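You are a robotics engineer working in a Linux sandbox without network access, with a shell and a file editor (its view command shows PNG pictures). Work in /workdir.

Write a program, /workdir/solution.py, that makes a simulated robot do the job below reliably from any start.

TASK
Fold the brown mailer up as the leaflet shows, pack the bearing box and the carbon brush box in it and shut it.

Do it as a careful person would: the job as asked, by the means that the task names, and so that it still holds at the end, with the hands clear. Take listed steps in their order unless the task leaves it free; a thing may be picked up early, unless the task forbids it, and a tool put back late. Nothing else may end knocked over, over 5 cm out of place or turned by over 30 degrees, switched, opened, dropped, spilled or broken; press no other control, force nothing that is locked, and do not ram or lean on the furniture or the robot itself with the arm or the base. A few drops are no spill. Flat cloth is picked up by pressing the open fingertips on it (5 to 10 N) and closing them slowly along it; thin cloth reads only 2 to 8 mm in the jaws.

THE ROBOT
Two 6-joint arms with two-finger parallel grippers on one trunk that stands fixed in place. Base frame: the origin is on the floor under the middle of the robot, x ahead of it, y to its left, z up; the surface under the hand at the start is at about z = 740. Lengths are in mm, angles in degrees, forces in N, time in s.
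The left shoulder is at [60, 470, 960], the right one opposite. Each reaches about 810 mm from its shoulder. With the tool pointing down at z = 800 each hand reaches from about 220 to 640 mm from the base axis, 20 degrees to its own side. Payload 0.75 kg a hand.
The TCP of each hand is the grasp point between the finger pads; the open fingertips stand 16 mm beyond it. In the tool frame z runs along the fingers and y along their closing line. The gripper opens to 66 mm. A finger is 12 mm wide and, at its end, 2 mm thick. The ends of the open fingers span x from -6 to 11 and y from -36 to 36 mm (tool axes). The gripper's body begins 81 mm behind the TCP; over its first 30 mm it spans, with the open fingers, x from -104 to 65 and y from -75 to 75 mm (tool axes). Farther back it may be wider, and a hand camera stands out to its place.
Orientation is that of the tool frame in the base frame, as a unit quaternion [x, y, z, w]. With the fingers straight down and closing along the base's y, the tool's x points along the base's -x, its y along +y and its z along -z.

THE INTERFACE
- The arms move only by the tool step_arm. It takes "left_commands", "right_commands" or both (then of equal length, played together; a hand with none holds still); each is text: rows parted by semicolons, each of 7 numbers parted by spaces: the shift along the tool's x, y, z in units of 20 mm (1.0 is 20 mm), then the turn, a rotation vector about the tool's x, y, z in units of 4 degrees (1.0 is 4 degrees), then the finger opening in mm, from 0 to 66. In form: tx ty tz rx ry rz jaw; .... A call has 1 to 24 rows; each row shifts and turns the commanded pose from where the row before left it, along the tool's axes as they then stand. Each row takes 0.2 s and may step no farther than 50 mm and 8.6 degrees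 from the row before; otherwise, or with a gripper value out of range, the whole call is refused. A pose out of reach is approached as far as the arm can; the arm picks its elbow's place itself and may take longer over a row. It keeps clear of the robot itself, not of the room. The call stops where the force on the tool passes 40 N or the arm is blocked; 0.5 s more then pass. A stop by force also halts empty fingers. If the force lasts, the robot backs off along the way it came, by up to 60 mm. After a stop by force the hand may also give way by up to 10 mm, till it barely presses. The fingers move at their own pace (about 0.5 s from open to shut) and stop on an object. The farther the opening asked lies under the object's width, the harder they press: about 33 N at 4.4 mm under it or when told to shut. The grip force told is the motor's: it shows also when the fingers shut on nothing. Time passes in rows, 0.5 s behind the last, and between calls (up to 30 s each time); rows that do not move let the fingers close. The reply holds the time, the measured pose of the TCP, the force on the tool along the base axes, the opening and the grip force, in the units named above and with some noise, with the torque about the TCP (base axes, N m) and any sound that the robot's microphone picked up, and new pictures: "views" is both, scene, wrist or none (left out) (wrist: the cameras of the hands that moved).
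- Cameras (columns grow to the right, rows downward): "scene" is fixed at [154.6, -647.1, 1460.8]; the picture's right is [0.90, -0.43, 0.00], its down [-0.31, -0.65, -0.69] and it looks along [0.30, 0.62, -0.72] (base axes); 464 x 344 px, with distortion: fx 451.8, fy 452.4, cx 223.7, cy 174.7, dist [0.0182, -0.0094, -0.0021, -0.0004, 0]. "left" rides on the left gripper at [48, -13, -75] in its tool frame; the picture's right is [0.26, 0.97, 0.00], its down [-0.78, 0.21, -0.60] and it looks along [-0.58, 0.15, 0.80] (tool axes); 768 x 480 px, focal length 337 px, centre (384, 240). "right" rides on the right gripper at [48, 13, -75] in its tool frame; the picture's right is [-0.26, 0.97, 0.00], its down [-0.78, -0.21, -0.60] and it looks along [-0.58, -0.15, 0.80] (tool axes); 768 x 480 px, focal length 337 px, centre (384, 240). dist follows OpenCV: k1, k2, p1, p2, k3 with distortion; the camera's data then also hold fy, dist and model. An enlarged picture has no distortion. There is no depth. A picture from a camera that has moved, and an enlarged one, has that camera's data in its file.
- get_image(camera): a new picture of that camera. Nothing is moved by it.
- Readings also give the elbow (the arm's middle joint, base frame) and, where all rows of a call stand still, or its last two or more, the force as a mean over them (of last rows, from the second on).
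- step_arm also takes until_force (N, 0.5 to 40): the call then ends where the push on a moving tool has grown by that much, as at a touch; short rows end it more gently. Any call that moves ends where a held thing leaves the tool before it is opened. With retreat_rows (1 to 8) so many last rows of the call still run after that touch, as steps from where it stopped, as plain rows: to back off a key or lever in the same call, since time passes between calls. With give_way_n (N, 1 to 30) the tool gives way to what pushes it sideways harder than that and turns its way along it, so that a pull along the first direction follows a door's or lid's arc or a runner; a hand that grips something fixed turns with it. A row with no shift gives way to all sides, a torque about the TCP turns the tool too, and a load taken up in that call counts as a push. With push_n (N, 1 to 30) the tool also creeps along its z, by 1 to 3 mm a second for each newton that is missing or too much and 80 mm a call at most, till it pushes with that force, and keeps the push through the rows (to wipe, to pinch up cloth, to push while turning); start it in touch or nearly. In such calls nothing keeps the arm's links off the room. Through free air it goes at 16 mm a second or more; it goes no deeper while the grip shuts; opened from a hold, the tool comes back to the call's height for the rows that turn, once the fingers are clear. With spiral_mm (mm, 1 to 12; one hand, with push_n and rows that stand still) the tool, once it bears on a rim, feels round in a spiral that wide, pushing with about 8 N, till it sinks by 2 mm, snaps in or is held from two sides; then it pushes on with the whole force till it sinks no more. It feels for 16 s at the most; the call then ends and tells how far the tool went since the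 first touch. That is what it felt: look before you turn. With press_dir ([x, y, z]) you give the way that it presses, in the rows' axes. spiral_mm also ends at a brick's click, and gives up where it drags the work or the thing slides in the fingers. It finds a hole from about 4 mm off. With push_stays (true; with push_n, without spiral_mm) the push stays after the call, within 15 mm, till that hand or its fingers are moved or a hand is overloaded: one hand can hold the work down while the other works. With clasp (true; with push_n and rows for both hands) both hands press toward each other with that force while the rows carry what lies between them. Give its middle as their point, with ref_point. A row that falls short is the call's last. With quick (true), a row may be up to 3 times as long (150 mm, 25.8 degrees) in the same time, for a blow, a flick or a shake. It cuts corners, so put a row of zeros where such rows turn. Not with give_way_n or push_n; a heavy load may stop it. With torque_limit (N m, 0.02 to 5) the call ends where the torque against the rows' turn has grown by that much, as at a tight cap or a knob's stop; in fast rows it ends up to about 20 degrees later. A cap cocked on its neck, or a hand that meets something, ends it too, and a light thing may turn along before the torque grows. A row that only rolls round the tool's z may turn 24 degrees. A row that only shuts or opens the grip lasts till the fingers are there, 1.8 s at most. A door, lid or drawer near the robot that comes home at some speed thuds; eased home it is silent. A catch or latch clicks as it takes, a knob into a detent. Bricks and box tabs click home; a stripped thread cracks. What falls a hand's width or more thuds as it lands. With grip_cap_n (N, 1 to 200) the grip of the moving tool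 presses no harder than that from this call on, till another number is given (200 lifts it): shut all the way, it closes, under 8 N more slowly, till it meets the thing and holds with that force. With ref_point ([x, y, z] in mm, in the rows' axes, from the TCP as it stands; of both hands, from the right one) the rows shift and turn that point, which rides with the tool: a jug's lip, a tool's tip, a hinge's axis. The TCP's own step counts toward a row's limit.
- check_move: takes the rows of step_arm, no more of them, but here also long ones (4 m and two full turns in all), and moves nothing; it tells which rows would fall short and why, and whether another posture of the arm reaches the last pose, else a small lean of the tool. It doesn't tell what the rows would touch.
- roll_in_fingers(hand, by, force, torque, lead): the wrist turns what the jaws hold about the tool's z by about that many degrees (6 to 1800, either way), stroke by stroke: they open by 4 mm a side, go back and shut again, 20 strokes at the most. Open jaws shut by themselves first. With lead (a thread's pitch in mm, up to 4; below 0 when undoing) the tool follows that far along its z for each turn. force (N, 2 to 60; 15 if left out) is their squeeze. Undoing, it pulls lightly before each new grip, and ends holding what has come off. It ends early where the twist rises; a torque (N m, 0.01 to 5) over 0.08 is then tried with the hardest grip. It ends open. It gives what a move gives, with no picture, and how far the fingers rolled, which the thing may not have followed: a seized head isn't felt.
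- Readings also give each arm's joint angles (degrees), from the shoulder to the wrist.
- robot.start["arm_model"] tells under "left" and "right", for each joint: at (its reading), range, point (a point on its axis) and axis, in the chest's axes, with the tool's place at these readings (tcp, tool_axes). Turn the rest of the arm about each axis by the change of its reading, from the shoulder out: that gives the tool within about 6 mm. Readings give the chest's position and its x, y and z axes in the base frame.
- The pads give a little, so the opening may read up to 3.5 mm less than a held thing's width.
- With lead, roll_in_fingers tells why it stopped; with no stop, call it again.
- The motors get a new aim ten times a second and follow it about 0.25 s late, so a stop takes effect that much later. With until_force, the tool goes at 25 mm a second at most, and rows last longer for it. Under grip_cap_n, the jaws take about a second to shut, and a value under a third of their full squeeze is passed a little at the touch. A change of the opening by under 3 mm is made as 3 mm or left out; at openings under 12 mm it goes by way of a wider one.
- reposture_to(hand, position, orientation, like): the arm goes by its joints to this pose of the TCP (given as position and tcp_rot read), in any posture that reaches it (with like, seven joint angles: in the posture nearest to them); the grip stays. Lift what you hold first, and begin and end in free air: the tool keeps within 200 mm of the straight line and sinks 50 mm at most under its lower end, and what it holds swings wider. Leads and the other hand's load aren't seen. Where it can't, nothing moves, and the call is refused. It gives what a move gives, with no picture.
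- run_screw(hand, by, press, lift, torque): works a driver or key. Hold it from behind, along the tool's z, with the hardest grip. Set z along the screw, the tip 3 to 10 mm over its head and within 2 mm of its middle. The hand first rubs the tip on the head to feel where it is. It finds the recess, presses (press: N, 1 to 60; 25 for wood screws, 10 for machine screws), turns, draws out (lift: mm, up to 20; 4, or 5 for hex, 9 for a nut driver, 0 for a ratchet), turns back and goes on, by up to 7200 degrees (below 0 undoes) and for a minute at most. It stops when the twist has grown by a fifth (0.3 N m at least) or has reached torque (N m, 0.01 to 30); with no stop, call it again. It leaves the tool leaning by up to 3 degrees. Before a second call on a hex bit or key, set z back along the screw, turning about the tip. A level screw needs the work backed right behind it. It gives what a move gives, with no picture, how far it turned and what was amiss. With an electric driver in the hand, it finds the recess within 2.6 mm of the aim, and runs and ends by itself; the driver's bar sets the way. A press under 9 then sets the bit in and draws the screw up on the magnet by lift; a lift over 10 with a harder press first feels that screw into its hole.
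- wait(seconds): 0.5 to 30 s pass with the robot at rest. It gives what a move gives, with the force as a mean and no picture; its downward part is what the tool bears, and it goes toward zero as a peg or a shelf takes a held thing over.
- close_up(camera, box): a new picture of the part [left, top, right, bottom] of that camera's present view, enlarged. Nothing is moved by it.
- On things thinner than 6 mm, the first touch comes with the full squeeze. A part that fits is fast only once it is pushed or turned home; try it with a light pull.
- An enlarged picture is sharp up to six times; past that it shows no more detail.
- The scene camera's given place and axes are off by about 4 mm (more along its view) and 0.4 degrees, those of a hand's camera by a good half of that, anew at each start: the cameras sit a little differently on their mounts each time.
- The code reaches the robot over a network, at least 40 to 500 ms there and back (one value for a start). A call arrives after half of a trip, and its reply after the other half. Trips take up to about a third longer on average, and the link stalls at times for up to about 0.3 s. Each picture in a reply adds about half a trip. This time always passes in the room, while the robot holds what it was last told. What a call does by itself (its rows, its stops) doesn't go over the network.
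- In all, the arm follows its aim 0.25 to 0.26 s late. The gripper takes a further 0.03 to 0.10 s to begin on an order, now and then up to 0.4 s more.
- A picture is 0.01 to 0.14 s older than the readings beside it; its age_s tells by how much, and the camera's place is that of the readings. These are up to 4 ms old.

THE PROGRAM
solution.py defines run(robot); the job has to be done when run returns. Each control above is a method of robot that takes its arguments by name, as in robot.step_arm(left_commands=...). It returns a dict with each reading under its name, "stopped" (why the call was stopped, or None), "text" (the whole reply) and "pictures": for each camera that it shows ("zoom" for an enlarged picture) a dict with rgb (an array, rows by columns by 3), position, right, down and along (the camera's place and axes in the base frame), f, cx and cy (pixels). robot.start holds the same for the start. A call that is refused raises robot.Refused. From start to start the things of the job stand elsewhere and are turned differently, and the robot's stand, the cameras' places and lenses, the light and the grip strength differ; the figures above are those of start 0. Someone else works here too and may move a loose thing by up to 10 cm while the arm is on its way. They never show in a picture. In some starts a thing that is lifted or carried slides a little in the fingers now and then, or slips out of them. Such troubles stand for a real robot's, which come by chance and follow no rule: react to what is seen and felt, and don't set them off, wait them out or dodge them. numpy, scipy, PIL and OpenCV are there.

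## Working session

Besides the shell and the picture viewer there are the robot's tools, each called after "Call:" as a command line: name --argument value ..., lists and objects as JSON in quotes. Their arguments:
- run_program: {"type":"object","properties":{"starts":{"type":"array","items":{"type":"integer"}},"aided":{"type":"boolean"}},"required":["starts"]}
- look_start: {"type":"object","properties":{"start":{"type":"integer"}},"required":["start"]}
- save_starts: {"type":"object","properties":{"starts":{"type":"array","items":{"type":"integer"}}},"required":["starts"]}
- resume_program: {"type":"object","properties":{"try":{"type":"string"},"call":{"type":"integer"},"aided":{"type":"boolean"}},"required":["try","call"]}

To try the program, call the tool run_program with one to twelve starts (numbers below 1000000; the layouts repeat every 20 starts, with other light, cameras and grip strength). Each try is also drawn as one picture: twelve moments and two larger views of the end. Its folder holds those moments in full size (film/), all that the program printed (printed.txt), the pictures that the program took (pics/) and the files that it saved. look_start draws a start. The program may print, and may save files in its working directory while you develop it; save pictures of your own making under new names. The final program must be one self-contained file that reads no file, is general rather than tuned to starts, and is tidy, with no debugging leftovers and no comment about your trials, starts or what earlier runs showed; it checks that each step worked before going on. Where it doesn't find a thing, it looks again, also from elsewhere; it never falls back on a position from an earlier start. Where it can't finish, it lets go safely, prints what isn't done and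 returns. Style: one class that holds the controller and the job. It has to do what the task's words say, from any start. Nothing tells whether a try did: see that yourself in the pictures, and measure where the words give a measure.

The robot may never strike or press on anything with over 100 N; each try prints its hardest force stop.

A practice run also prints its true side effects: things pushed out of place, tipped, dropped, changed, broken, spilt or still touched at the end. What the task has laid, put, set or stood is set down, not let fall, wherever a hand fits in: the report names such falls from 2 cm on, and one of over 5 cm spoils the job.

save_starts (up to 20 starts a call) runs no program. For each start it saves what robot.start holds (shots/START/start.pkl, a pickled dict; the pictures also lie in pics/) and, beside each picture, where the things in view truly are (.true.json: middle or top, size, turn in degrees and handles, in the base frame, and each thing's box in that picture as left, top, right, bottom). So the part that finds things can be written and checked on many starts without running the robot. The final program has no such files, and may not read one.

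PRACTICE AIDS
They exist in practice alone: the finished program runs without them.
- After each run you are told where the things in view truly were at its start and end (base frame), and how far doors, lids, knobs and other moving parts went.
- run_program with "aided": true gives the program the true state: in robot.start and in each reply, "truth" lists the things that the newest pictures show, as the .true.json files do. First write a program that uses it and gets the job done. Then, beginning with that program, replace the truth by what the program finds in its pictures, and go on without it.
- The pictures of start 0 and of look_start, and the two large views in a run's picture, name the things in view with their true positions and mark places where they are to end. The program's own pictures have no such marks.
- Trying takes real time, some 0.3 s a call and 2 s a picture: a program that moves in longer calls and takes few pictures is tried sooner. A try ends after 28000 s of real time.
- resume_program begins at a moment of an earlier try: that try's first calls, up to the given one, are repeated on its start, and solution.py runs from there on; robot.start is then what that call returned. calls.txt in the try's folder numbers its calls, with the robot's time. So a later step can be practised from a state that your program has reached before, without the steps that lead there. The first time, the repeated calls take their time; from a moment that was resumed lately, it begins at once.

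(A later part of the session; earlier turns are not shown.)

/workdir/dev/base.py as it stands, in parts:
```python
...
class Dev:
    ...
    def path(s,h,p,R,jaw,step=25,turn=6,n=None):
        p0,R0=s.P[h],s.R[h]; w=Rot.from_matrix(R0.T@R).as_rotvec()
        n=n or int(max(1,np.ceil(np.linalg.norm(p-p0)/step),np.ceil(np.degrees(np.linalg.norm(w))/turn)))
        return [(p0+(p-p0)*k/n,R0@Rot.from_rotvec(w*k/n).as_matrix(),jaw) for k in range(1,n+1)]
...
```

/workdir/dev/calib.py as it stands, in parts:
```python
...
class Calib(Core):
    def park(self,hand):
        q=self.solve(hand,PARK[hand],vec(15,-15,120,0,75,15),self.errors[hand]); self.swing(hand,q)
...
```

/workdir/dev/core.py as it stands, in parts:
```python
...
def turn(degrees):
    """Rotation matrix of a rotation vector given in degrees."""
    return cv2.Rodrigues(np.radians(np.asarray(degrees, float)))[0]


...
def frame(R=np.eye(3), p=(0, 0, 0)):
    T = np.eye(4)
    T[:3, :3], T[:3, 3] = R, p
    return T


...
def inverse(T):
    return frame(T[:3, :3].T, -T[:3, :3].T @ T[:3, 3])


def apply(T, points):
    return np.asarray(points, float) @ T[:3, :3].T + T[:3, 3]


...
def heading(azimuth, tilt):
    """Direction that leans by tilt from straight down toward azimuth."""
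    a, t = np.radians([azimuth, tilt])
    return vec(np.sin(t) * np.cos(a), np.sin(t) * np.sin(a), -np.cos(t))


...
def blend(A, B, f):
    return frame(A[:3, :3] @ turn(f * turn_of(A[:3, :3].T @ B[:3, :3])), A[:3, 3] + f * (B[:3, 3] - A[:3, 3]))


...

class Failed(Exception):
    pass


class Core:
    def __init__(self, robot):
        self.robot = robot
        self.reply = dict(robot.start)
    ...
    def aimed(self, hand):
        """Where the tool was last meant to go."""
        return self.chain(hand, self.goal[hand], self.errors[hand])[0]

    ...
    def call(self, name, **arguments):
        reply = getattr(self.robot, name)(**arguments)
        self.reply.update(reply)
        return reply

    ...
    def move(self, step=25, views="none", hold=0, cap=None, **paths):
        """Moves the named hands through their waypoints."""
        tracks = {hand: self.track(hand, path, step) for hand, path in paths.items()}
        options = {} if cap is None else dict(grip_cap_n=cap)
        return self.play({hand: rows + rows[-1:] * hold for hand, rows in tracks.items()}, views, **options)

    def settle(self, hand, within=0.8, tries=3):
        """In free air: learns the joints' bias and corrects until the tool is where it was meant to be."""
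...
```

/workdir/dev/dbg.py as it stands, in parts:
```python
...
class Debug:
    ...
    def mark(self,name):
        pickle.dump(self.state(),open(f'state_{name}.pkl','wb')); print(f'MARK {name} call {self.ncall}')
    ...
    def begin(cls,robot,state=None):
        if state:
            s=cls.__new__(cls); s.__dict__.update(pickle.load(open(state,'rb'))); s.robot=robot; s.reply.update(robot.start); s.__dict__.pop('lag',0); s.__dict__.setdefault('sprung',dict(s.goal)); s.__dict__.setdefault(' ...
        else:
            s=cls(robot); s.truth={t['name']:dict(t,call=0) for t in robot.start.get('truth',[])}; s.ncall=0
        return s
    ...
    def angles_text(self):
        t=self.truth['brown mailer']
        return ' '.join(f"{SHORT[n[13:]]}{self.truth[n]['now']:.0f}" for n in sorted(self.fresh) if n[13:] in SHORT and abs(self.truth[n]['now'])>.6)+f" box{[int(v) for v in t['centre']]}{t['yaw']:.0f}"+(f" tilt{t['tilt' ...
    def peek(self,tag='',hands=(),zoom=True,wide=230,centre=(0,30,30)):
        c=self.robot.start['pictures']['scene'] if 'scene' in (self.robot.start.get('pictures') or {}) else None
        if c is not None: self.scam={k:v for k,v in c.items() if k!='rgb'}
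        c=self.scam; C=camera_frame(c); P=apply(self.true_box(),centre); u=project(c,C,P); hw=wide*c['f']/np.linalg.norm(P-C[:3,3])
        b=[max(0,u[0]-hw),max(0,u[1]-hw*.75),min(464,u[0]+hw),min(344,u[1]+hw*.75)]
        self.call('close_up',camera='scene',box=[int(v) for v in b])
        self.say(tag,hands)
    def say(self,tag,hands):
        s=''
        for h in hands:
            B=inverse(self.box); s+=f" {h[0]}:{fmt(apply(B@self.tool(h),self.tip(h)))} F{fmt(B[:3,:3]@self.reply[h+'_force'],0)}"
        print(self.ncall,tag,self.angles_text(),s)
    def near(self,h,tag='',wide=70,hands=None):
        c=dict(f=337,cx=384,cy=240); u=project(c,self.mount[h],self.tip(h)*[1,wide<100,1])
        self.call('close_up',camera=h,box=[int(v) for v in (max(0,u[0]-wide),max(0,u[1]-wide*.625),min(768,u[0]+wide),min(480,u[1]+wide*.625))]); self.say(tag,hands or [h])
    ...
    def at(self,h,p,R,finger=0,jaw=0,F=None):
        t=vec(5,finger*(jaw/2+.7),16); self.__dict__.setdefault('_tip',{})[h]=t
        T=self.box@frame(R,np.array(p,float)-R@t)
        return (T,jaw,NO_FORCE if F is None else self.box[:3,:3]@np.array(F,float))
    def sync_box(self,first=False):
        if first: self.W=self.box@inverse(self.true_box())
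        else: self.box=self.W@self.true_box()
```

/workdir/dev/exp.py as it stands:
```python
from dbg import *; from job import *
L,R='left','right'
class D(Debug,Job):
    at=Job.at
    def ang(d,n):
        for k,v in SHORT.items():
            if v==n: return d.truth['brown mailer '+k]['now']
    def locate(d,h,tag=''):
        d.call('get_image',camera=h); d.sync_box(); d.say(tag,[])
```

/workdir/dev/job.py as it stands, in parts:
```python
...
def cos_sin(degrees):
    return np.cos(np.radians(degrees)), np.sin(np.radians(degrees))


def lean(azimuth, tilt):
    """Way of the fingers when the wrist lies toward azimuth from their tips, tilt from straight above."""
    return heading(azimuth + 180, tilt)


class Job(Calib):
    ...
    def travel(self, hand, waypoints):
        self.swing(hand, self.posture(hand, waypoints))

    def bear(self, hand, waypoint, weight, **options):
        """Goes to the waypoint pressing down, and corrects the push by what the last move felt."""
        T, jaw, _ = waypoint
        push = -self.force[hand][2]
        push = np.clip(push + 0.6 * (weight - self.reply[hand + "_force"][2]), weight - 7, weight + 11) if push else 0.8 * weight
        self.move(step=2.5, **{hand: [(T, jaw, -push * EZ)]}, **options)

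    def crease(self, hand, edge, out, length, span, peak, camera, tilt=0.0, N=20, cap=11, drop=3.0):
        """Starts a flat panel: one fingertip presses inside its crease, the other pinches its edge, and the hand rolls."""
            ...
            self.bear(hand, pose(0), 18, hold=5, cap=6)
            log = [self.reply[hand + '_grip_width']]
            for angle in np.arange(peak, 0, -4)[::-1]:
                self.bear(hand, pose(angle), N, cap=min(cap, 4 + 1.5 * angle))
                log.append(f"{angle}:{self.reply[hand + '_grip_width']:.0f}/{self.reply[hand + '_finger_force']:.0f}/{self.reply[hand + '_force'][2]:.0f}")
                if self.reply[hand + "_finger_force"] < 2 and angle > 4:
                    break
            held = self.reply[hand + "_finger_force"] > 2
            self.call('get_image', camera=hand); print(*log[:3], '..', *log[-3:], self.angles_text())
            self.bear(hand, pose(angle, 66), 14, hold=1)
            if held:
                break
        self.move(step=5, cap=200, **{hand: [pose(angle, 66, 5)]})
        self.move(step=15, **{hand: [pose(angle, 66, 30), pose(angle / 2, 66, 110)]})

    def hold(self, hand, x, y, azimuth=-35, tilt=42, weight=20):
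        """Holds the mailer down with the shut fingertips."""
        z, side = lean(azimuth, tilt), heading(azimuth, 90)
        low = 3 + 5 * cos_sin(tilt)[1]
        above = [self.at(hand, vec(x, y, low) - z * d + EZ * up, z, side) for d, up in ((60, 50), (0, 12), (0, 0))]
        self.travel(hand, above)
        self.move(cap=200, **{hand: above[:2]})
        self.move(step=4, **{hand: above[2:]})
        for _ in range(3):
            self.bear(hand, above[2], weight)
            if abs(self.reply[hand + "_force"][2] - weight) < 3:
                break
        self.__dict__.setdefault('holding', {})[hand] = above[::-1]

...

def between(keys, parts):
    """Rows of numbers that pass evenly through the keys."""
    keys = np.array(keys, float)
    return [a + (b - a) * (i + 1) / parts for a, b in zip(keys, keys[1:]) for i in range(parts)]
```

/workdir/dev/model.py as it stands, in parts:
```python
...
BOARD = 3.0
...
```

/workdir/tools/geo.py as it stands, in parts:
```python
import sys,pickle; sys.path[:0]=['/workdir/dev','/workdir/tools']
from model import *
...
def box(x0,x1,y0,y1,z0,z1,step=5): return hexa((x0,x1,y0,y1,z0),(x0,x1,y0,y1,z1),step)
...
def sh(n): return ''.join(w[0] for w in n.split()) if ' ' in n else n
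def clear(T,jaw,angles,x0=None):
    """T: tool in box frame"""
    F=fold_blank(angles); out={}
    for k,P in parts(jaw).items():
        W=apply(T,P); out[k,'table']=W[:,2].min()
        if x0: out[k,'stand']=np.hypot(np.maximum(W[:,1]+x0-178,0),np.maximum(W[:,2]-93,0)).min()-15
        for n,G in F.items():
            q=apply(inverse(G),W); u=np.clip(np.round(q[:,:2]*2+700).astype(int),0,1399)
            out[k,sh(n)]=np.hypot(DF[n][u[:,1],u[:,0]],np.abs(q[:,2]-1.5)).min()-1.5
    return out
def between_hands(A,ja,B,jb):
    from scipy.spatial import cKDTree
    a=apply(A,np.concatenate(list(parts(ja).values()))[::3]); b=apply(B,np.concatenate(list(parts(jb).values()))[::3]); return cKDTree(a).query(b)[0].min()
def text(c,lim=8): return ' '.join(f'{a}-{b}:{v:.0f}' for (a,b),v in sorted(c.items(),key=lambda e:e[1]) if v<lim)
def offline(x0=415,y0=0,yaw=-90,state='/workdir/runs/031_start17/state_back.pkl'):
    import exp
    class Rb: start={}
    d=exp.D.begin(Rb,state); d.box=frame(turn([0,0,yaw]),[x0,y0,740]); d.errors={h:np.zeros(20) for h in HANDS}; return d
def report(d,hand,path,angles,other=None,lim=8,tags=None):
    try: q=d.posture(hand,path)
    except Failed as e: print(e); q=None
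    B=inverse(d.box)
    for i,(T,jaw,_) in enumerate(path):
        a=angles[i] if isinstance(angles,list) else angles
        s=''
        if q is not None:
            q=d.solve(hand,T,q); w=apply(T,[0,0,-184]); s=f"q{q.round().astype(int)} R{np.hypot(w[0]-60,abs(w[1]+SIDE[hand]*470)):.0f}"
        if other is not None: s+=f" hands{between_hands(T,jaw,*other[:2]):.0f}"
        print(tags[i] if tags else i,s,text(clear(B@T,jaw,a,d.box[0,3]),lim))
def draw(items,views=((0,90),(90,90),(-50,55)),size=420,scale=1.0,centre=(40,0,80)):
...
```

View /workdir/view/m.png

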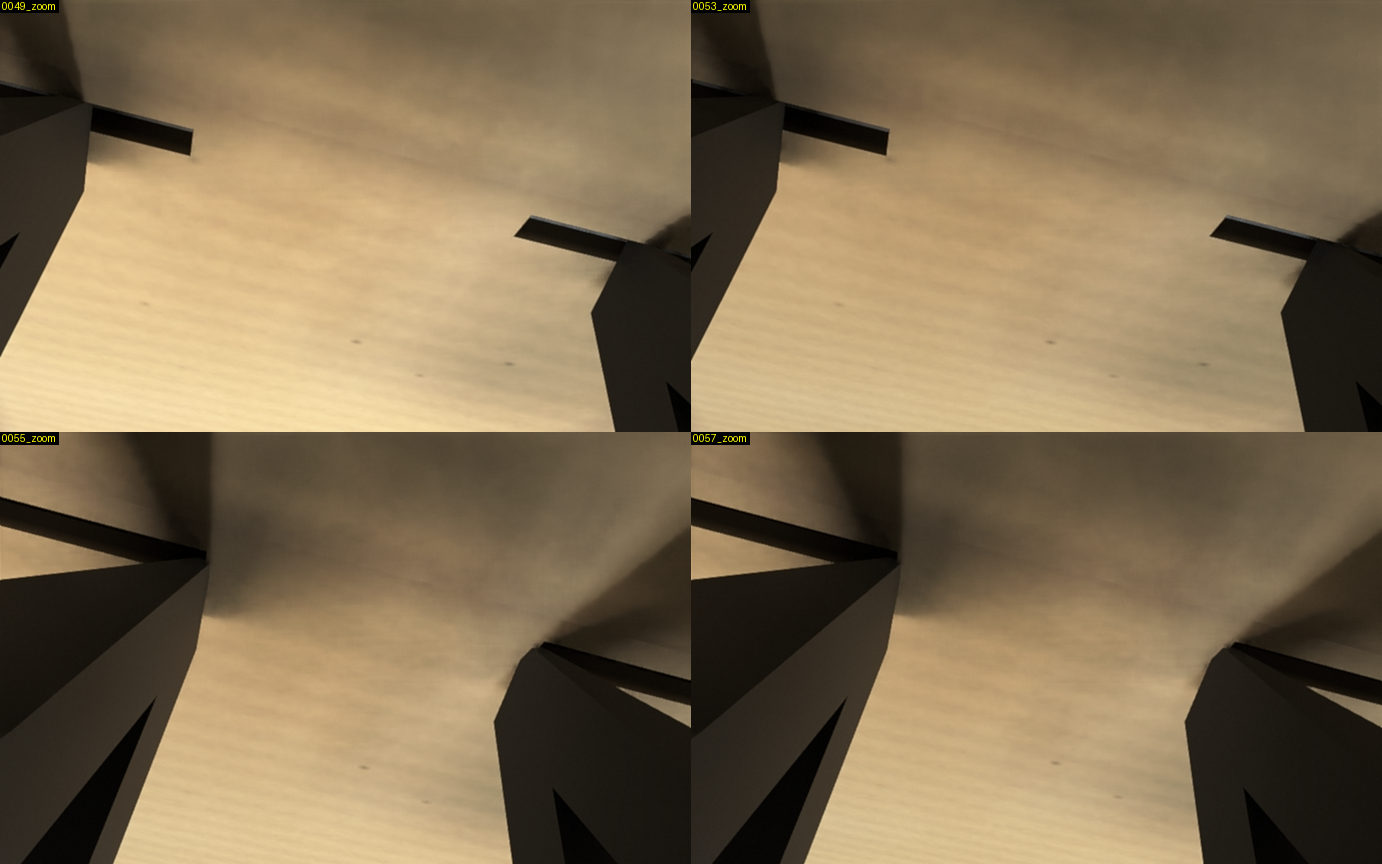

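```bash
cd /workdir; cat > solution.py <<'E'
import sys; sys.path.insert(0,'/workdir/dev')
from exp import *
def run(robot):
    d=D.begin(robot,'/workdir/runs/010_start17/state_cal.pkl')
    h=L; d.sync_box()
    for tilt,dx,N,cap,target in ((35,0,5,20,(385,10,-65)),(35,2.5,4,12,(380,0,-100)),(40,-2.5,7,25,(385,10,-70)),(30,0,3,20,(350,10,-90))):
        c,s=cos_sin(tilt)
        def p(X,z,jaw,n=0): return d.at(h,vec(86.5+X-5.25*c,0,z+5.25*s),lean(0,tilt),EX,jaw,force=-n*EZ)
        try:
            d.travel(h,[p(0,90,58),p(0,0,58)])
            d.move(left=[p(dx,30,58),p(dx,8,58)]); d.settle(h)
            d.move(left=[p(dx,3,58),p(dx,1.5,58,7)]+[p(dx+x,1.5,58,7) for x in(-5,5,0)],step=3)
            d.move(left=[p(dx,1.5,25,7)],cap=cap,hold=4); print('width',d.reply[h+'_grip_width'],d.reply[h+'_finger_force']); d.near(h,'shut',130)
            T,_,F=p(dx,1.5,25,N)
            goal=d.W@frame(turn([0,0,target[2]]),[target[0],target[1],740]); rel=inverse(d.box)@T
            d.move(left=[(blend(d.box,goal,f)@rel,25,F) for f in np.linspace(0,1,9)],step=8); d.box=goal; print('width',d.reply[h+'_grip_width']); d.near(h,'moved',130)
        except Failed as e: print(e); d.box=d.aimed(h)@inverse(rel)
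        d.move(left=[p(dx,1.5,50,3)]*3+[p(dx,12,50)],step=3,cap=200); d.move(left=[p(dx,80,50)]); d.locate(h,f'end {target}')
E
```

```text
(no output)
```

Call:
resume_program --try "runs/010_start17" --call 42 --aided true

```text
start 17: the program ran to its end; ended at 135 s after 45 calls; force stops 0; side effects: none; picture: runs/034_start17/film.png
truly, at the start (base frame, mm): brown mailer middle [345.0, 23.0, 741.0], turned -87.0 degrees; bearing box middle [443.0, 352.0, 749.0], turned 171.0 degrees; brown mailer inside top [349.0, 24.0, 743.0], turned -87.0 degrees; carbon brush box middle [431.0, -275.0, 748.0], turned 22.0 degrees; brown mailer right outer wall middle [352.0, -97.0, 741.0], turned to -0.0 degrees (shut 90.0, open 0.0); brown mailer right wall top middle [354.0, -128.0, 741.0], turned to 0.0 degrees (shut 90.0, open 0.0); brown mailer right inner wall middle [356.0, -159.0, 741.0], turned to 0.0 degrees (shut 90.0, open 0.0); brown mailer right front ear middle [269.0, -96.0, 741.0], turned to -0.0 degrees (shut 90.0, open 0.0); brown mailer right back ear middle [434.0, -86.0, 741.0], turned to 0.0 degrees (shut 90.0, open 0.0); brown mailer front wall middle [262.0, 19.0, 741.0], turned to 0.0 degrees (shut 90.0, open 0.0); brown mailer back wall middle [429.0, 28.0, 741.0], turned to -0.0 degrees (shut 90.0, open 0.0); brown mailer left inner wall middle [335.0, 205.0, 741.0], turned to 0.0 degrees (shut 90.0, open 0.0); brown mailer right lid wing middle [518.0, -69.0, 741.0], turned to 0.0 degrees (shut 90.0, open 0.0); brown mailer left wall top middle [337.0, 175.0, 741.0], turned to 0.0 degrees (shut 90.0, open 0.0); brown mailer left back ear middle [421.0, 143.0, 741.0], turned to 0.0 degrees (shut 90.0, open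 0.0); brown mailer left outer wall middle [338.0, 144.0, 741.0], turned to -0.0 degrees (shut 90.0, open 0.0)
truly, at the end (base frame, mm): brown mailer middle [350.0, 9.0, 741.0], turned -89.0 degrees; bearing box middle [443.0, 352.0, 749.0], turned 171.0 degrees; brown mailer inside top [354.0, 9.0, 743.0], turned -89.0 degrees; carbon brush box middle [431.0, -275.0, 748.0], turned 22.0 degrees; brown mailer left outer wall middle [349.0, 130.0, 742.0], turned to 0.3 degrees (shut 90.0, open 0.0); brown mailer left back ear middle [431.0, 124.0, 742.0], turned to 0.3 degrees (shut 90.0, open 0.0); brown mailer back wall middle [434.0, 9.0, 741.0], turned to -0.0 degrees (shut 90.0, open 0.0); brown mailer front wall middle [266.0, 8.0, 742.0], turned to 0.5 degrees (shut 90.0, open 0.0); brown mailer left lid wing middle [516.0, 112.0, 742.0], turned to 0.2 degrees (shut 90.0, open 0.0); black plug middle [310.0, -368.0, 770.0], turned -90.0 degrees; brown mailer lid middle [516.0, 10.0, 742.0], turned to 0.0 degrees (shut 90.0, open 0.0); green plug middle [348.0, -368.0, 770.0], turned -90.0 degrees; brown plug middle [386.0, -368.0, 770.0], turned -90.0 degrees; brown mailer right outer wall middle [351.0, -112.0, 742.0], turned to 0.0 degrees (shut 90.0, open 0.0); brown mailer right back ear middle [434.0, -105.0, 742.0], turned to 0.1 degrees (shut 90.0, open 0.0); blue plug middle [424.0, -368.0, 770.0], turned -90.0 degrees
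truly, parts that move: brown mailer right outer wall turns from 90 (shut) to 0 (open) degrees: -0 at the start, -0 to 0.1 on the way, 0 at the end; brown mailer right wall top turns from 90 (shut) to 0 (open) degrees: 0 at the start, 0 to 0 on the way, 0 at the end; brown mailer right inner wall turns from 90 (shut) to 0 (open) degrees: 0 at the start, 0 to 0 on the way, 0 at the end; brown mailer right front ear turns from 90 (shut) to 0 (open) degrees: -0 at the start, -0 to -0 on the way, -0 at the end; brown mailer right back ear turns from 90 (shut) to 0 (open) degrees: 0 at the start, 0 to 0.1 on the way, 0.1 at the end; brown mailer front wall turns from 90 (shut) to 0 (open) degrees: 0 at the start, 0 to 0.5 on the way, 0.5 at the end; brown mailer back wall turns from 90 (shut) to 0 (open) degrees: -0 at the start, -0 to 0.1 on the way, -0 at the end; brown mailer left inner wall turns from 90 (shut) to 0 (open) degrees: 0 at the start, 0 to 0 on the way, -0 at the end
width 34.0 19.3
50 shut  box[344, 23, 741]-87  l:(-83.5,-0.7,3.7) F(-4,-3,9)
width 34.2
52 moved  box[371, 3, 741]-70  l:(-83.3,-8.2,3.6) F(-7,-4,11)
55 end (385, 10, -65)  box[372, 4, 741]-69 
width 34.5 12.0
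63 shut  box[371, 5, 741]-69  l:(-85.1,-0.8,3.5) F(-0,0,2)
the move was stopped: stopped in row 9 (left hand): the held thing left the tool; the commanded pose is now the measured one
67 end (380, 0, -100)  box[375, -2, 742]-90 
width 34.0 20.0
72 shut  box[374, -3, 741]-90  l:(-81.7,-0.4,3.9) F(-4,-4,7)
the move was stopped: stopped in row 9 (left hand): the held thing left the tool; the commanded pose is now the measured one
76 end (385, 10, -70)  box[366, 0, 742]-80 
width 34.0 19.1
82 shut  box[366, -1, 741]-80  l:(-83.1,-1.0,3.8) F(-5,-3,8)
width 34.0
84 moved  box[351, 8, 741]-89  l:(-81.3,-0.6,3.8) F(-1,-3,3)
87 end (350, 10, -90)  box[350, 9, 741]-89
```

```bash
cd /workdir; cat > solution.py <<'E'
import sys; sys.path.insert(0,'/workdir/dev')
from exp import *
def run(robot):
    d=D.begin(robot,'/workdir/runs/010_start17/state_cal.pkl')
    h=L; d.sync_box(); k=0
    for tilt,N,cap in [(t,n,c) for t in (27,35) for n,c in ((2,5),(3,8),(4,5),(2,12),(3,20),(0.5,8))]:
        c,s=cos_sin(tilt); dx=0
        target=(355,10,-55) if d.truth['brown mailer']['yaw']<-78 else (350,30,-100)
        def p(X,z,jaw,n=0): return d.at(h,vec(86.5+X-5.25*c,0,z+5.25*s),lean(0,tilt),EX,jaw,force=-n*EZ)
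        y0=d.truth['brown mailer']['yaw']; w=None
        try:
            d.travel(h,[p(0,90,58),p(0,0,58)])
            d.move(left=[p(dx,30,58),p(dx,8,58)]); d.settle(h)
            d.move(left=[p(dx,3,58),p(dx,1.5,58,6)]+[p(dx+x,1.5,58,6) for x in(-5,5,0)],step=3)
            d.move(left=[p(dx,1.5,25,6)],cap=cap,hold=6); w=d.reply[h+'_grip_width'],d.reply[h+'_finger_force']
            T,_,F=p(dx,1.5,25,N)
            goal=d.W@frame(turn([0,0,target[2]]),[target[0],target[1],740]); rel=inverse(d.box)@T
            d.move(left=[(blend(d.box,goal,f)@rel,25,F) for f in np.linspace(0,1,9)],step=8); d.box=goal; e='ok'
        except Failed as x: e='LOST'; d.box=d.aimed(h)@inverse(rel)
        f=d.reply[h+'_force']
        d.move(left=[p(dx,1.5,50,3)]*3+[p(dx,12,50)],step=3,cap=200); d.move(left=[p(dx,80,50)]); d.locate(h,f'{tilt} {N} {cap} {w} {e} {f} {y0}->{target}')
E
```

```text
(no output)
```

Call:
resume_program --try "runs/010_start17" --call 42 --aided true

```text
start 17: the program ran to its end; ended at 288 s after 111 calls; force stops 0; side effects: none; picture: runs/035_start17/film.png
truly, at the start (base frame, mm): brown mailer middle [345.0, 23.0, 741.0], turned -87.0 degrees; bearing box middle [443.0, 352.0, 749.0], turned 171.0 degrees; brown mailer inside top [349.0, 24.0, 743.0], turned -87.0 degrees; carbon brush box middle [431.0, -275.0, 748.0], turned 22.0 degrees; brown mailer right outer wall middle [352.0, -97.0, 741.0], turned to -0.0 degrees (shut 90.0, open 0.0); brown mailer right wall top middle [354.0, -128.0, 741.0], turned to 0.0 degrees (shut 90.0, open 0.0); brown mailer right inner wall middle [356.0, -159.0, 741.0], turned to 0.0 degrees (shut 90.0, open 0.0); brown mailer right front ear middle [269.0, -96.0, 741.0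], turned to -0.0 degrees (shut 90.0, open 0.0); brown mailer right back ear middle [434.0, -86.0, 741.0], turned to 0.0 degrees (shut 90.0, open 0.0); brown mailer front wall middle [262.0, 19.0, 741.0], turned to 0.0 degrees (shut 90.0, open 0.0); brown mailer back wall middle [429.0, 28.0, 741.0], turned to -0.0 degrees (shut 90.0, open 0.0); brown mailer left inner wall middle [335.0, 205.0, 741.0], turned to 0.0 degrees (shut 90.0, open 0.0); brown mailer right lid wing middle [518.0, -69.0, 741.0], turned to 0.0 degrees (shut 90.0, open 0.0); brown mailer left wall top middle [337.0, 175.0, 741.0], turned to 0.0 degrees (shut 90.0, open 0.0); brown mailer left back ear middle [421.0, 143.0, 741.0], turned to 0.0 degrees (shut 90.0, open 0.0); brown mailer left outer wall middle [338.0, 144.0, 741.0], turned to -0.0 degrees (shut 90.0, open 0.0)
truly, at the end (base frame, mm): brown mailer middle [345.0, 24.0, 742.0], turned -93.0 degrees; bearing box middle [443.0, 352.0, 749.0], turned 171.0 degrees; brown mailer inside top [349.0, 24.0, 743.0], turned -93.0 degrees; carbon brush box middle [431.0, -275.0, 748.0], turned 22.0 degrees; brown mailer left back ear middle [434.0, 134.0, 742.0], turned to 0.5 degrees (shut 90.0, open 0.0); brown mailer back wall middle [429.0, 19.0, 742.0], turned to 0.0 degrees (shut 90.0, open 0.0); brown mailer front wall middle [262.0, 29.0, 742.0], turned to 0.4 degrees (shut 90.0, open 0.0); brown mailer left lid wing middle [518.0, 116.0, 742.0], turned to 0.3 degrees (shut 90.0, open 0.0); black plug middle [310.0, -368.0, 770.0], turned -90.0 degrees; brown mailer lid middle [511.0, 14.0, 742.0], turned to -0.1 degrees (shut 90.0, open 0.0); green plug middle [348.0, -368.0, 770.0], turned -90.0 degrees; brown plug middle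 [386.0, -368.0, 770.0], turned -90.0 degrees; brown mailer right outer wall middle [338.0, -97.0, 742.0], turned to -0.0 degrees (shut 90.0, open 0.0); brown mailer right back ear middle [421.0, -95.0, 742.0], turned to 0.1 degrees (shut 90.0, open 0.0); blue plug middle [424.0, -368.0, 770.0], turned -90.0 degrees; brown mailer right front ear middle [256.0, -86.0, 742.0], turned to 0.1 degrees (shut 90.0, open 0.0)
truly, parts that move: brown mailer right outer wall turns from 90 (shut) to 0 (open) degrees: -0 at the start, -0 to 0.1 on the way, -0 at the end; brown mailer right wall top turns from 90 (shut) to 0 (open) degrees: 0 at the start, 0 to 0 on the way, 0 at the end; brown mailer right inner wall turns from 90 (shut) to 0 (open) degrees: 0 at the start, 0 to 0 on the way, 0 at the end; brown mailer right front ear turns from 90 (shut) to 0 (open) degrees: -0 at the start, -0 to 0.1 on the way, 0.1 at the end; brown mailer right back ear turns from 90 (shut) to 0 (open) degrees: 0 at the start, 0 to 0.1 on the way, 0.1 at the end; brown mailer front wall turns from 90 (shut) to 0 (open) degrees: 0 at the start, 0 to 0.4 on the way, 0.4 at the end; brown mailer back wall turns from 90 (shut) to 0 (open) degrees: -0 at the start, -0 to 0.1 on the way, 0 at the end; brown mailer left inner wall turns from 90 (shut) to 0 (open) degrees: 0 at the start, 0 to 0 on the way, -0 at the end
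53 27 2 5 (41.0, 4.2) ok [-1.0, 4.6, 5.3] -87.0->(355, 10, -55)  box[328, 2, 741]-76 
63 27 3 8 (39.0, 6.5) ok [-6.3, 2.4, 4.1] -76.0->(350, 30, -100)  box[348, 28, 742]-100 
74 27 4 5 (54.8, 3.7) ok [0.8, 5.2, 8.1] -100.0->(355, 10, -55)  box[329, 1, 741]-77 
85 27 2 12 (34.5, 12.1) ok [-3.1, 1.4, 2.2] -77.0->(350, 30, -100)  box[349, 29, 742]-100 
95 27 3 20 (34.2, 18.2) ok [-1.2, 4.9, 4.5] -100.0->(355, 10, -55)  box[357, 10, 741]-55 
104 27 0.5 8 (35.2, 6.0) ok [-3.7, 2.5, 0.9] -55.0->(350, 30, -100)  box[351, 29, 742]-99 
114 35 2 5 (37.0, 3.5) LOST [-0.7, 3.1, 9.2] -99.0->(355, 10, -55)  box[349, 28, 741]-98 
124 35 3 8 (34.8, 7.6) LOST [-1.5, 3.5, 8.0] -98.0->(355, 10, -55)  box[348, 28, 742]-97 
131 35 4 5 (35.0, 3.9) LOST [-0.7, 2.1, 6.6] -97.0->(355, 10, -55)  box[347, 27, 742]-96 
138 35 2 12 (34.5, 12.6) LOST [-2.8, 3.6, 6.7] -96.0->(355, 10, -55)  box[347, 26, 741]-95 
146 35 3 20 (34.2, 19.7) LOST [-2.0, 3.8, 9.9] -95.0->(355, 10, -55)  box[347, 25, 741]-94 
153 35 0.5 8 (34.5, 8.0) LOST [-2.7, 2.8, 7.5] -94.0->(355, 10, -55)  box[345, 24, 742]-93
```

```bash
cd /workdir
cat > /tmp/t.py <<'E'
import sys; sys.path.insert(0,"/workdir/tools")
from geo import *
from job import *
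import geo
d=offline(385,0,-78)
def p(th,r,X,tilt,jaw,side=0,off=1.5):
    c,s=cos_sin(th); R=turn(EX*tilt)@turn(EY*-side)
    return d.at('right',vec(X,-56.5-r*c-off*s,1.5+r*s-off*c),R@-EZ,R@-EX,jaw,-EY)
K=[(1,64,65,25,66),(2,48,65,25,66),(22,46,65,28,66),(45,45,65,28,60),(90,42,62,20,40),(120,44,60,15,30),(147,46,60,10,20)]
A=[dict(back=20,front=max(19,k[0])) for k in K]
print('FRONT')
for (x,y,az,t,sg) in [(25,12,20,42,1),(25,12,20,35,-1)]:
    H=d.at('left',vec(x,y,6),lean(az,t),sg*heading(az,90))
    print(x,y,az,t); report(d,'left',[H,H,H],[A[0],A[4],A[6]])
    print([round(between_hands(*p(*k)[:2],*H[:2])) for k in K])
report(d,'right',[p(*k) for k in K],A,H)
print('BACK1')
def b(th,r,X,az,tilt,fy=0,fz=0,off=3.5):
    c,s=cos_sin(th); return d.at('left',vec(X,56.5+r*c+off*s,1.5+r*s-off*c),lean(az,tilt),heading(az,90))
K=[(5.5,115,165,10,50),(5.5,115,119,10,50),(20,115,116,18,62),(35,112,100,28,76),(55,105,70,30,80),(75,80,45,30,76),(90,55,30,30,66)]
A=[dict(front=82,back=max(19,k[0]-4)) for k in K]
for (x,y,az,t,sg) in [(30,-15,-25,33,1),(30,-15,-25,33,-1),(30,-10,-15,35,-1)]:
    H=d.at('right',vec(x,y,6),lean(az,t),sg*heading(az,90))
    print(x,y,az,t,sg); report(d,'right',[H,H,H],[A[0],A[5],A[6]])
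report(d,'left',[b(*k) for k in K],A,H)
print('BACK2')
K=[(35,75,55,30,76),(75,75,50,30,70,2,0),(100,72,40,30,60,4,1),(122,66,30,22,48,4,3),(140,52,30,10,38,4,6),(147,47,35,0,30,1,7)]
A=[dict(front=82,back=max(45,k[0])) for k in K]
H=d.at('right',vec(115,-12,6),lean(-8,49),heading(-8,90)); report(d,'right',[H]*6,A)
report(d,'left',[b(*k) for k in K],A,H)
E
python - <<'E'
s=open('tools/geo.py').read()
s=s.replace("def clear(T,jaw,angles,x0=None):","def clear(T,jaw,angles,box=None):").replace("if x0: out[k,'stand']=np.hypot(np.maximum(W[:,1]+x0-178,0),","if box is not None: out[k,'stand']=np.hypot(np.maximum(apply(box,W)[:,0]-178,0),").replace("a,d.box[0,3]),lim)","a,d.box),lim)")
s=s.replace("if v<lim)","if v<lim and not(a in('tip','fing') and b in('table','floor') and v>1))")
open('tools/geo.py','w').write(s)
E
python /tmp/t.py
```

```text
FRONT
25 12 20 42
0 q[  41   46   90   66   38 -109] R470 tip-floor:-0
1 q[  41   46   90   66   38 -109] R470 tip-floor:-0
2 q[  41   46   90   66   38 -109] R470 tip-floor:-0
[81, 71, 68, 61, 42, 24, 27]
25 12 20 35
0 q[42 45 89 52 37 83] R476 tip-floor:-0
1 q[42 45 89 52 37 83] R476 tip-floor:-0
2 q[42 45 89 52 37 83] R476 tip-floor:-0
[89, 81, 84, 83, 57, 40, 28]
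the right hand can't reach its work
0  hands89 rail-stand:-4 tip-table:0
1  hands81 tip-table:1 fing-front:4 tip-front:7
2  hands84 tip-front:-1 fing-front:1
3  hands83 tip-front:-1 fing-front:-1
4  hands57 tip-front:-0 fing-front:4
5  hands40 tip-front:-0 fing-front:8
6  hands28 tip-front:-0
BACK1
30 -15 -25 33 1
0 q[ 48  40  98  52  19 -75] R445 cam-rfe:-1 fing-front:-1 tip-floor:0 cam-front:1
1 q[ 48  40  98  52  19 -75] R445 cam-rfe:-1 fing-front:-1 tip-floor:0 cam-front:1
2 q[ 48  40  98  52  19 -75] R445 cam-rfe:-1 fing-front:-1 tip-floor:0 cam-front:1
30 -15 -25 33 -1
0 q[ 48  40 100  56  19 100] R438 fing-front:-1 tip-floor:0 fing-rfe:4 rail-front:4 rail-rfe:6
1 q[ 48  40 100  56  19 100] R438 fing-front:-1 tip-floor:0 fing-rfe:4 rail-front:4 rail-rfe:6
2 q[ 48  40 100  56  19 100] R438 fing-front:-1 tip-floor:0 fing-rfe:4 rail-front:4 rail-rfe:6
30 -10 -15 35 -1
0 q[45 42 97 60 27 86] R449 tip-floor:-0 rail-rfe:4 rail-front:4 fing-rfe:6 fing-front:6
1 q[45 42 97 60 27 86] R449 tip-floor:-0 rail-rfe:4 rail-front:4 fing-rfe:6 fing-front:6
2 q[45 42 97 60 27 86] R449 tip-floor:-0 rail-rfe:4 rail-front:4 fing-rfe:6 fing-front:6 rail-lid:7 rail-rw:7
0 q[  14   49   89   69   52 -125] R469 hands258 
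1 q[  19   52   82   69   50 -119] R492 hands223 fing-lw:2
2 q[  16   55   78   74   65 -126] R504 hands222 tip-lw:-1 fing-lw:-1
3 q[  15   62   66   79   82 -128] R528 hands195 tip-lw:-1 fing-lw:-1
4 q[  20   60   69   83   82 -128] R524 hands150 fing-lw:-1 tip-lid:-1 fing-lid:-1 tip-lw:-1
5 q[  25   56   76   84   76 -131] R507 hands107 tip-lid:-1 fing-lid:-1 fing-lw:-1 rail-lw:-1
6 q[  29   54   78   78   66 -127] R503 hands91 fing-lid:-1 tip-lid:-1 fing-lw:-1 tip-back:-1 fing-back:-1 rail-lw:-1 wrist-lw:6
BACK2
0 q[  29   41  107   84   43 -136] R405 tip-ro:-1 fing-ro:4
1 q[  29   41  107   84   43 -136] R405 tip-ro:-1 fing-ro:4
2 q[  29   41  107   84   43 -136] R405 tip-ro:-1 fing-ro:4
3 q[  29   41  107   84   43 -136] R405 tip-ro:-1 fing-ro:4
4 q[  29   41  107   84   43 -136] R405 tip-ro:-1 fing-ro:4
5 q[  29   41  107   84   43 -136] R405 tip-ro:-1 fing-ro:4 fing-rw:5
0 q[  21   66   63   81   79 -128] R533 hands213 fing-lw:-1 rail-lw:-1 fing-lid:-1 cam-table:4 tip-lid:6
1 q[  25   54   78   79   72 -128] R504 hands195 fing-lw:-1 tip-lid:-1 fing-lid:-1 rail-lw:-1
2 q[  30   47   84   73   62 -123] R490 hands173 rail-lw:-1 tip-lid:0 fing-lid:1 fing-lw:7
3 q[  37   41   91   68   46 -112] R470 hands152 rail-lw:-1 tip-lid:-0 fing-lid:2 tip-back:6
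4 q[ 43  39  94  57  31 -92] R460 hands123 tip-back:-1 tip-lid:1 fing-lid:2 fing-back:3 rail-lw:4
5 q[ 46  38  93  36  27 -61] R463 hands101 tip-back:-1 tip-lid:3 fing-back:3 fing-lid:3
```

```bash
cd /workdir; python - <<'E'
s=open('dev/job.py').read()
a=s.index("    def hold(self"); b=s.index("\n\ndef between(")
s=s[:a]+'''    def point(self, hand, tip, azimuth, tilt, force=NO_FORCE, facing=1):
        """Waypoint with the shut fingertips at tip and the wrist toward azimuth; facing 1 has the camera underneath."""
        return self.at(hand, tip, lean(azimuth, tilt), facing * heading(azimuth, 90), force=force)

    def hold(self, hand, x, y, azimuth, tilt, weight=25, facing=1):
        """Holds the mailer down with the shut fingertips."""
        tip = vec(x, y, BOARD + 5 * cos_sin(tilt)[1])
        above = [self.point(hand, tip - lean(azimuth, tilt) * d + EZ * up, azimuth, tilt, facing=facing)
                 for d, up in ((70, 50), (0, 12), (0, 0))]
        self.travel(hand, above)
        self.move(cap=200, **{hand: above[:2]})
        self.move(step=4, **{hand: above[2:]})
        for _ in range(3):
            self.bear(hand, above[2], weight)
            if abs(self.reply[hand + "_force"][2] - weight) < 3:
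                break
        self.__dict__.setdefault('holding', {})[hand] = above[::-1]

    def let_go(self, hand):
        back = self.holding.pop(hand)
        self.move(step=5, **{hand: back[:2]})
        self.move(**{hand: back[2:]})

    def sweep(self, hand, pose, keys, step=10, parts=4):
        """Moves the hand through the poses of rows of numbers that pass evenly through the keys."""
        for a, b in zip(keys, keys[1:]):
            self.move(step=step, **{hand: [pose(*key) for key in between([a, b], parts)]})
            if self.watch: self.watch(hand, b)
    watch = None

    def drag(self, hand, target):
        """Pinches the strip of floor between two slots and slides the blank to the target."""
        def pose(x, z, jaw, push=0):
            return self.at(hand, vec(81.8 + x, 0, z + 2.4), lean(0, 27), EX, jaw, force=-push * EZ)

        self.travel(hand, [pose(0, 90, 58), pose(0, 0, 58)])
        self.move(**{hand: [pose(0, 30, 58), pose(0, 8, 58)]})
        self.settle(hand)
        self.move(step=3, **{hand: [pose(0, 3, 58)] + [pose(x, 1.5, 58, 6) for x in (0, -5, 5, 0)]})
        self.move(cap=16, hold=4, **{hand: [pose(0, 1.5, 25, 6)]})
        start, path = self.box, []
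        for part in np.linspace(0, 1, 9):
            self.box = blend(start, target, part)
            path.append(pose(0, 1.5, 25, 2))
        self.move(step=8, **{hand: path})
        self.move(step=3, cap=200, **{hand: [pose(0, 1.5, 50, 3)] * 3 + [pose(0, 12, 50)]})
        self.move(**{hand: [pose(0, 80, 50)]})

    def front_wall(self, peak=147):
        def pose(angle, r, x, tilt, jaw, push=0):
            c, s = cos_sin(angle)
            R = turn(EX * tilt)
            return self.at("right", vec(x, -56.5 - r * c - 1.5 * s, 1.5 + r * s - 1.5 * c), R @ -EZ, EX, jaw, -EY,
                           force=push * vec(0, s, c))

        keys = [(2, 62, 60, 23, 66, 0), (2, 47, 60, 25, 66, 0), (22, 45, 60, 28, 66, 3), (45, 44, 60, 28, 60, 4), (90, 42, 60, 20, 40, 5),
                (120, 44, 60, 15, 30, 6), (peak, 46, 60, 10, 20, 8)]
        self.hold("left", 45, 12, 20, 42)
        above = [pose(60, 110, 60, 15, 66), pose(20, 68, 60, 20, 66), pose(*keys[0])]
        self.travel("right", above + [pose(*key) for key in keys])
        self.move(step=12, right=above)
        self.sweep("right", pose, keys, step=6)
        self.sweep("right", pose, [keys[-1], (110, 44, 60, 18, 30, 2), (70, 46, 60, 22, 30, 0), (75, 110, 60, 15, 30, 0)])
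        self.let_go("left")

    def back_wall(self, peak=160):
        def pose(angle, r, x, azimuth, tilt, forward=0, down=0):
            c, s = cos_sin(angle)
            return self.point("left", vec(x, 56.5 + r * c + 3.5 * s, 1.5 + r * s - 3.5 * c), azimuth, tilt, vec(0, -forward, -down))

        keys = [(6, 115, 165, 10, 50), (6, 115, 119, 10, 50), (20, 115, 116, 18, 62), (35, 112, 100, 28, 76), (55, 105, 70, 30, 80),
                (75, 80, 45, 30, 76), (88, 60, 40, 30, 70)]
        self.hold("right", 30, -5, -12, 30, facing=-1)
        above = [pose(40, 150, 190, 10, 50), pose(*keys[0])]
        self.travel("left", above + [pose(*key) for key in keys])
        self.move(step=15, left=above)
        self.sweep("left", pose, keys)
        self.sweep("left", pose, [keys[-1], (60, 70, 50, 30, 74), (33, 75, 60, 28, 74)])
        self.let_go("right")
        keys = [(33, 75, 60, 28, 74, 0, 0), (75, 75, 50, 30, 70, 2, 0), (100, 72, 40, 30, 60, 4, 1), (122, 66, 30, 22, 48, 4, 3),
                (140, 52, 30, 10, 38, 4, 6), (152, 48, 35, 0, 30, 2, 7), (peak, 47, 35, 0, 30, 1, 7)]
        self.hold("right", 115, -12, -8, 49, 28)
        self.sweep("left", pose, keys)
        self.sweep("left", pose, [keys[-1], (140, 50, 45, 10, 35, 0, 4), (110, 55, 55, 25, 52, 0, 0), (70, 60, 60, 30, 66, 0, 0)])
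        self.move(left=[pose(65, 65, 200, 25, 55)])
        self.let_go("right")
'''+s[b:]
s=s.replace("            self.call('get_image', camera=hand); print(*log[:3], '..', *log[-3:], self.angles_text())\n","            print(*log[:2], '..', log[-1])\n")
open('dev/job.py','w').write(s)
E
cat > solution.py <<'E'
import sys; sys.path.insert(0,'/workdir/dev')
from exp import *
def run(robot):
    d=D.begin(robot,'/workdir/runs/010_start17/state_cal.pkl'); d.sync_box()
    d.crease(L,vec(102,108.3,0),EY,52,61,58,EX); d.locate(L,'back pre')
    d.drag(L,d.W@frame(turn([0,0,-78]),[392,0,740])); d.locate(L,'dragged')
    for h in HANDS: d.crease(h,vec(207.4,0,0),EX,57,63,46,-EY); d.locate(h,'side pre'); d.park(h)
    d.crease(R,vec(72,-111.4,0),-EY,55,63,54,EX); d.locate(R,'front pre'); d.mark('pre')
    d.watch=lambda h,k:(d.call('get_image',camera=h),d.say(str(k[0]),[h]))
    d.front_wall(); d.locate(R,'front'); d.watch=None; d.mark('front')
    d.watch=lambda h,k:d.peek(str(k[0]),[h])
    d.park(R); d.back_wall(); d.watch=None; d.park(R); d.peek('back'); d.sync_box(); d.mark('back')
E
```

```text
(no output)
```

Call:
resume_program --try "runs/010_start17" --call 42 --aided true

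```text
start 17: the program crashed; ended at 92 s after 18 calls; force stops 0; side effects: mailer left side is still touched; picture: runs/036_start17/film.png
truly, at the start (base frame, mm): brown mailer middle [345.0, 23.0, 741.0], turned -87.0 degrees; bearing box middle [443.0, 352.0, 749.0], turned 171.0 degrees; brown mailer inside top [349.0, 24.0, 743.0], turned -87.0 degrees; carbon brush box middle [431.0, -275.0, 748.0], turned 22.0 degrees; brown mailer right outer wall middle [352.0, -97.0, 741.0], turned to -0.0 degrees (shut 90.0, open 0.0); brown mailer right wall top middle [354.0, -128.0, 741.0], turned to 0.0 degrees (shut 90.0, open 0.0); brown mailer right inner wall middle [356.0, -159.0, 741.0], turned to 0.0 degrees (shut 90.0, open 0.0); brown mailer right front ear middle [269.0, -96.0, 741.0], turned to -0.0 degrees (shut 90.0, open 0.0); brown mailer right back ear middle [434.0, -86.0, 741.0], turned to 0.0 degrees (shut 90.0, open 0.0); brown mailer front wall middle [262.0, 19.0, 741.0], turned to 0.0 degrees (shut 90.0, open 0.0); brown mailer back wall middle [429.0, 28.0, 741.0], turned to -0.0 degrees (shut 90.0, open 0.0); brown mailer left inner wall middle [335.0, 205.0, 741.0], turned to 0.0 degrees (shut 90.0, open 0.0); brown mailer right lid wing middle [518.0, -69.0, 741.0], turned to 0.0 degrees (shut 90.0, open 0.0); brown mailer left wall top middle [337.0, 175.0, 741.0], turned to 0.0 degrees (shut 90.0, open 0.0); brown mailer left back ear middle [421.0, 143.0, 741.0], turned to 0.0 degrees (shut 90.0, open 0.0); brown mailer left outer wall middle [338.0, 144.0, 741.0], turned to -0.0 degrees (shut 90.0, open 0.0)
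truly, at the end (base frame, mm): brown mailer middle [340.0, 26.0, 742.0], turned -86.0 degrees; bearing box middle [443.0, 352.0, 749.0], turned 171.0 degrees; brown mailer inside top [344.0, 26.0, 743.0], turned -86.0 degrees; carbon brush box middle [431.0, -275.0, 748.0], turned 22.0 degrees; brown mailer left back ear middle [414.0, 146.0, 747.0], turned to 0.2 degrees (shut 90.0, open 0.0); brown mailer left outer wall middle [331.0, 146.0, 742.0], turned to 0.0 degrees (shut 90.0, open 0.0); brown mailer left wall top middle [329.0, 177.0, 742.0], turned to 0.0 degrees (shut 90.0, open 0.0); brown mailer back wall middle [424.0, 32.0, 747.0], turned to 11.1 degrees (shut 90.0, open 0.0); brown mailer left inner wall middle [327.0, 207.0, 742.0], turned to -0.0 degrees (shut 90.0, open 0.0); brown mailer lid middle [505.0, 38.0, 761.0], turned to -1.2 degrees (shut 90.0, open 0.0); brown mailer front wall middle [257.0, 20.0, 742.0], turned to 0.0 degrees (shut 90.0, open 0.0); brown mailer tuck flap middle [582.0, 44.0, 775.0], turned to -0.0 degrees (shut 90.0, open 0.0); black plug middle [310.0, -368.0, 770.0], turned -90.0 degrees; green plug middle [348.0, -368.0, 770.0], turned -90.0 degrees; brown mailer right back ear middle [431.0, -83.0, 747.0], turned to -0.0 degrees (shut 90.0, open 0.0); brown plug middle [386.0, -368.0, 770.0], turned -90.0 degrees
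truly, parts that move: brown mailer right outer wall turns from 90 (shut) to 0 (open) degrees: -0 at the start, -0 to -0 on the way, -0 at the end; brown mailer right wall top turns from 90 (shut) to 0 (open) degrees: 0 at the start, 0 to 0 on the way, 0 at the end; brown mailer right inner wall turns from 90 (shut) to 0 (open) degrees: 0 at the start, 0 to 0 on the way, 0 at the end; brown mailer right front ear turns from 90 (shut) to 0 (open) degrees: -0 at the start, -0 to -0 on the way, -0 at the end; brown mailer right back ear turns from 90 (shut) to 0 (open) degrees: 0 at the start, 0 to 0 on the way, -0 at the end; brown mailer front wall turns from 90 (shut) to 0 (open) degrees: 0 at the start, 0 to 0 on the way, 0 at the end; brown mailer back wall turns from 90 (shut) to 0 (open) degrees: -0 at the start, -0 to 39.7 on the way, 11.1 at the end; brown mailer left inner wall turns from 90 (shut) to 0 (open) degrees: 0 at the start, 0 to 0 on the way, -0 at the end
Traceback (most recent call last):
  File "solution.py", line 5, in run
    d.crease(L,vec(102,108.3,0),EY,52,61,58,EX); d.locate(L,'back pre')
    ~~~~~~~~^^^^^^^^^^^^^^^^^^^^^^^^^^^^^^^^^^^
  File "/workdir/dev/job.py", line 76, in crease
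    self.bear(hand, pose(angle), N, cap=min(cap, 4 + 1.5 * angle))
    ~~~~~~~~~^^^^^^^^^^^^^^^^^^^^^^^^^^^^^^^^^^^^^^^^^^^^^^^^^^^^^
  File "/workdir/dev/job.py", line 54, in bear
    self.move(step=2.5, **{hand: [(T, jaw, -push * EZ)]}, **options)
    ~~~~~~~~~^^^^^^^^^^^^^^^^^^^^^^^^^^^^^^^^^^^^^^^^^^^^^^^^^^^^^^^
  File "/workdir/dev/core.py", line 307, in move
    return self.play({hand: rows + rows[-1:] * hold for hand, rows in tracks.items()}, views, **options)
           ~~~~~~~~~^^^^^^^^^^^^^^^^^^^^^^^^^^^^^^^^^^^^^^^^^^^^^^^^^^^^^^^^^^^^^^^^^^^^^^^^^^^^^^^^^^^^
  File "/workdir/dev/core.py", line 300, in play
    raise Failed("the move was stopped: " + str(reply["stopped"] or "out of reach"))
core.Failed: the move was stopped: stopped in row 3 (left hand): the held thing left the tool; the commanded pose is now the measured one
```

```bash
cd /workdir; python - <<'E'
s=open('dev/core.py').read()
s=s.replace('''class Failed(Exception):
    pass
''','''class Failed(Exception):
    pass


class Slipped(Failed):
    pass
''').replace('''                raise Failed("the move was stopped: "''','''                kind = Slipped if "left the tool" in str(reply["stopped"]) else Failed
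                raise kind("the move was stopped: "''')
open('dev/core.py','w').write(s)
s=open('dev/job.py').read()
s=s.replace('''                self.bear(hand, pose(angle), N, cap=min(cap, 4 + 1.5 * angle))
''','''                try:
                    self.bear(hand, pose(angle), N, cap=min(cap, 4 + 1.5 * angle))
                except Slipped:
                    break
''')
open('dev/job.py','w').write(s)
E
```

```text
(no output)
```

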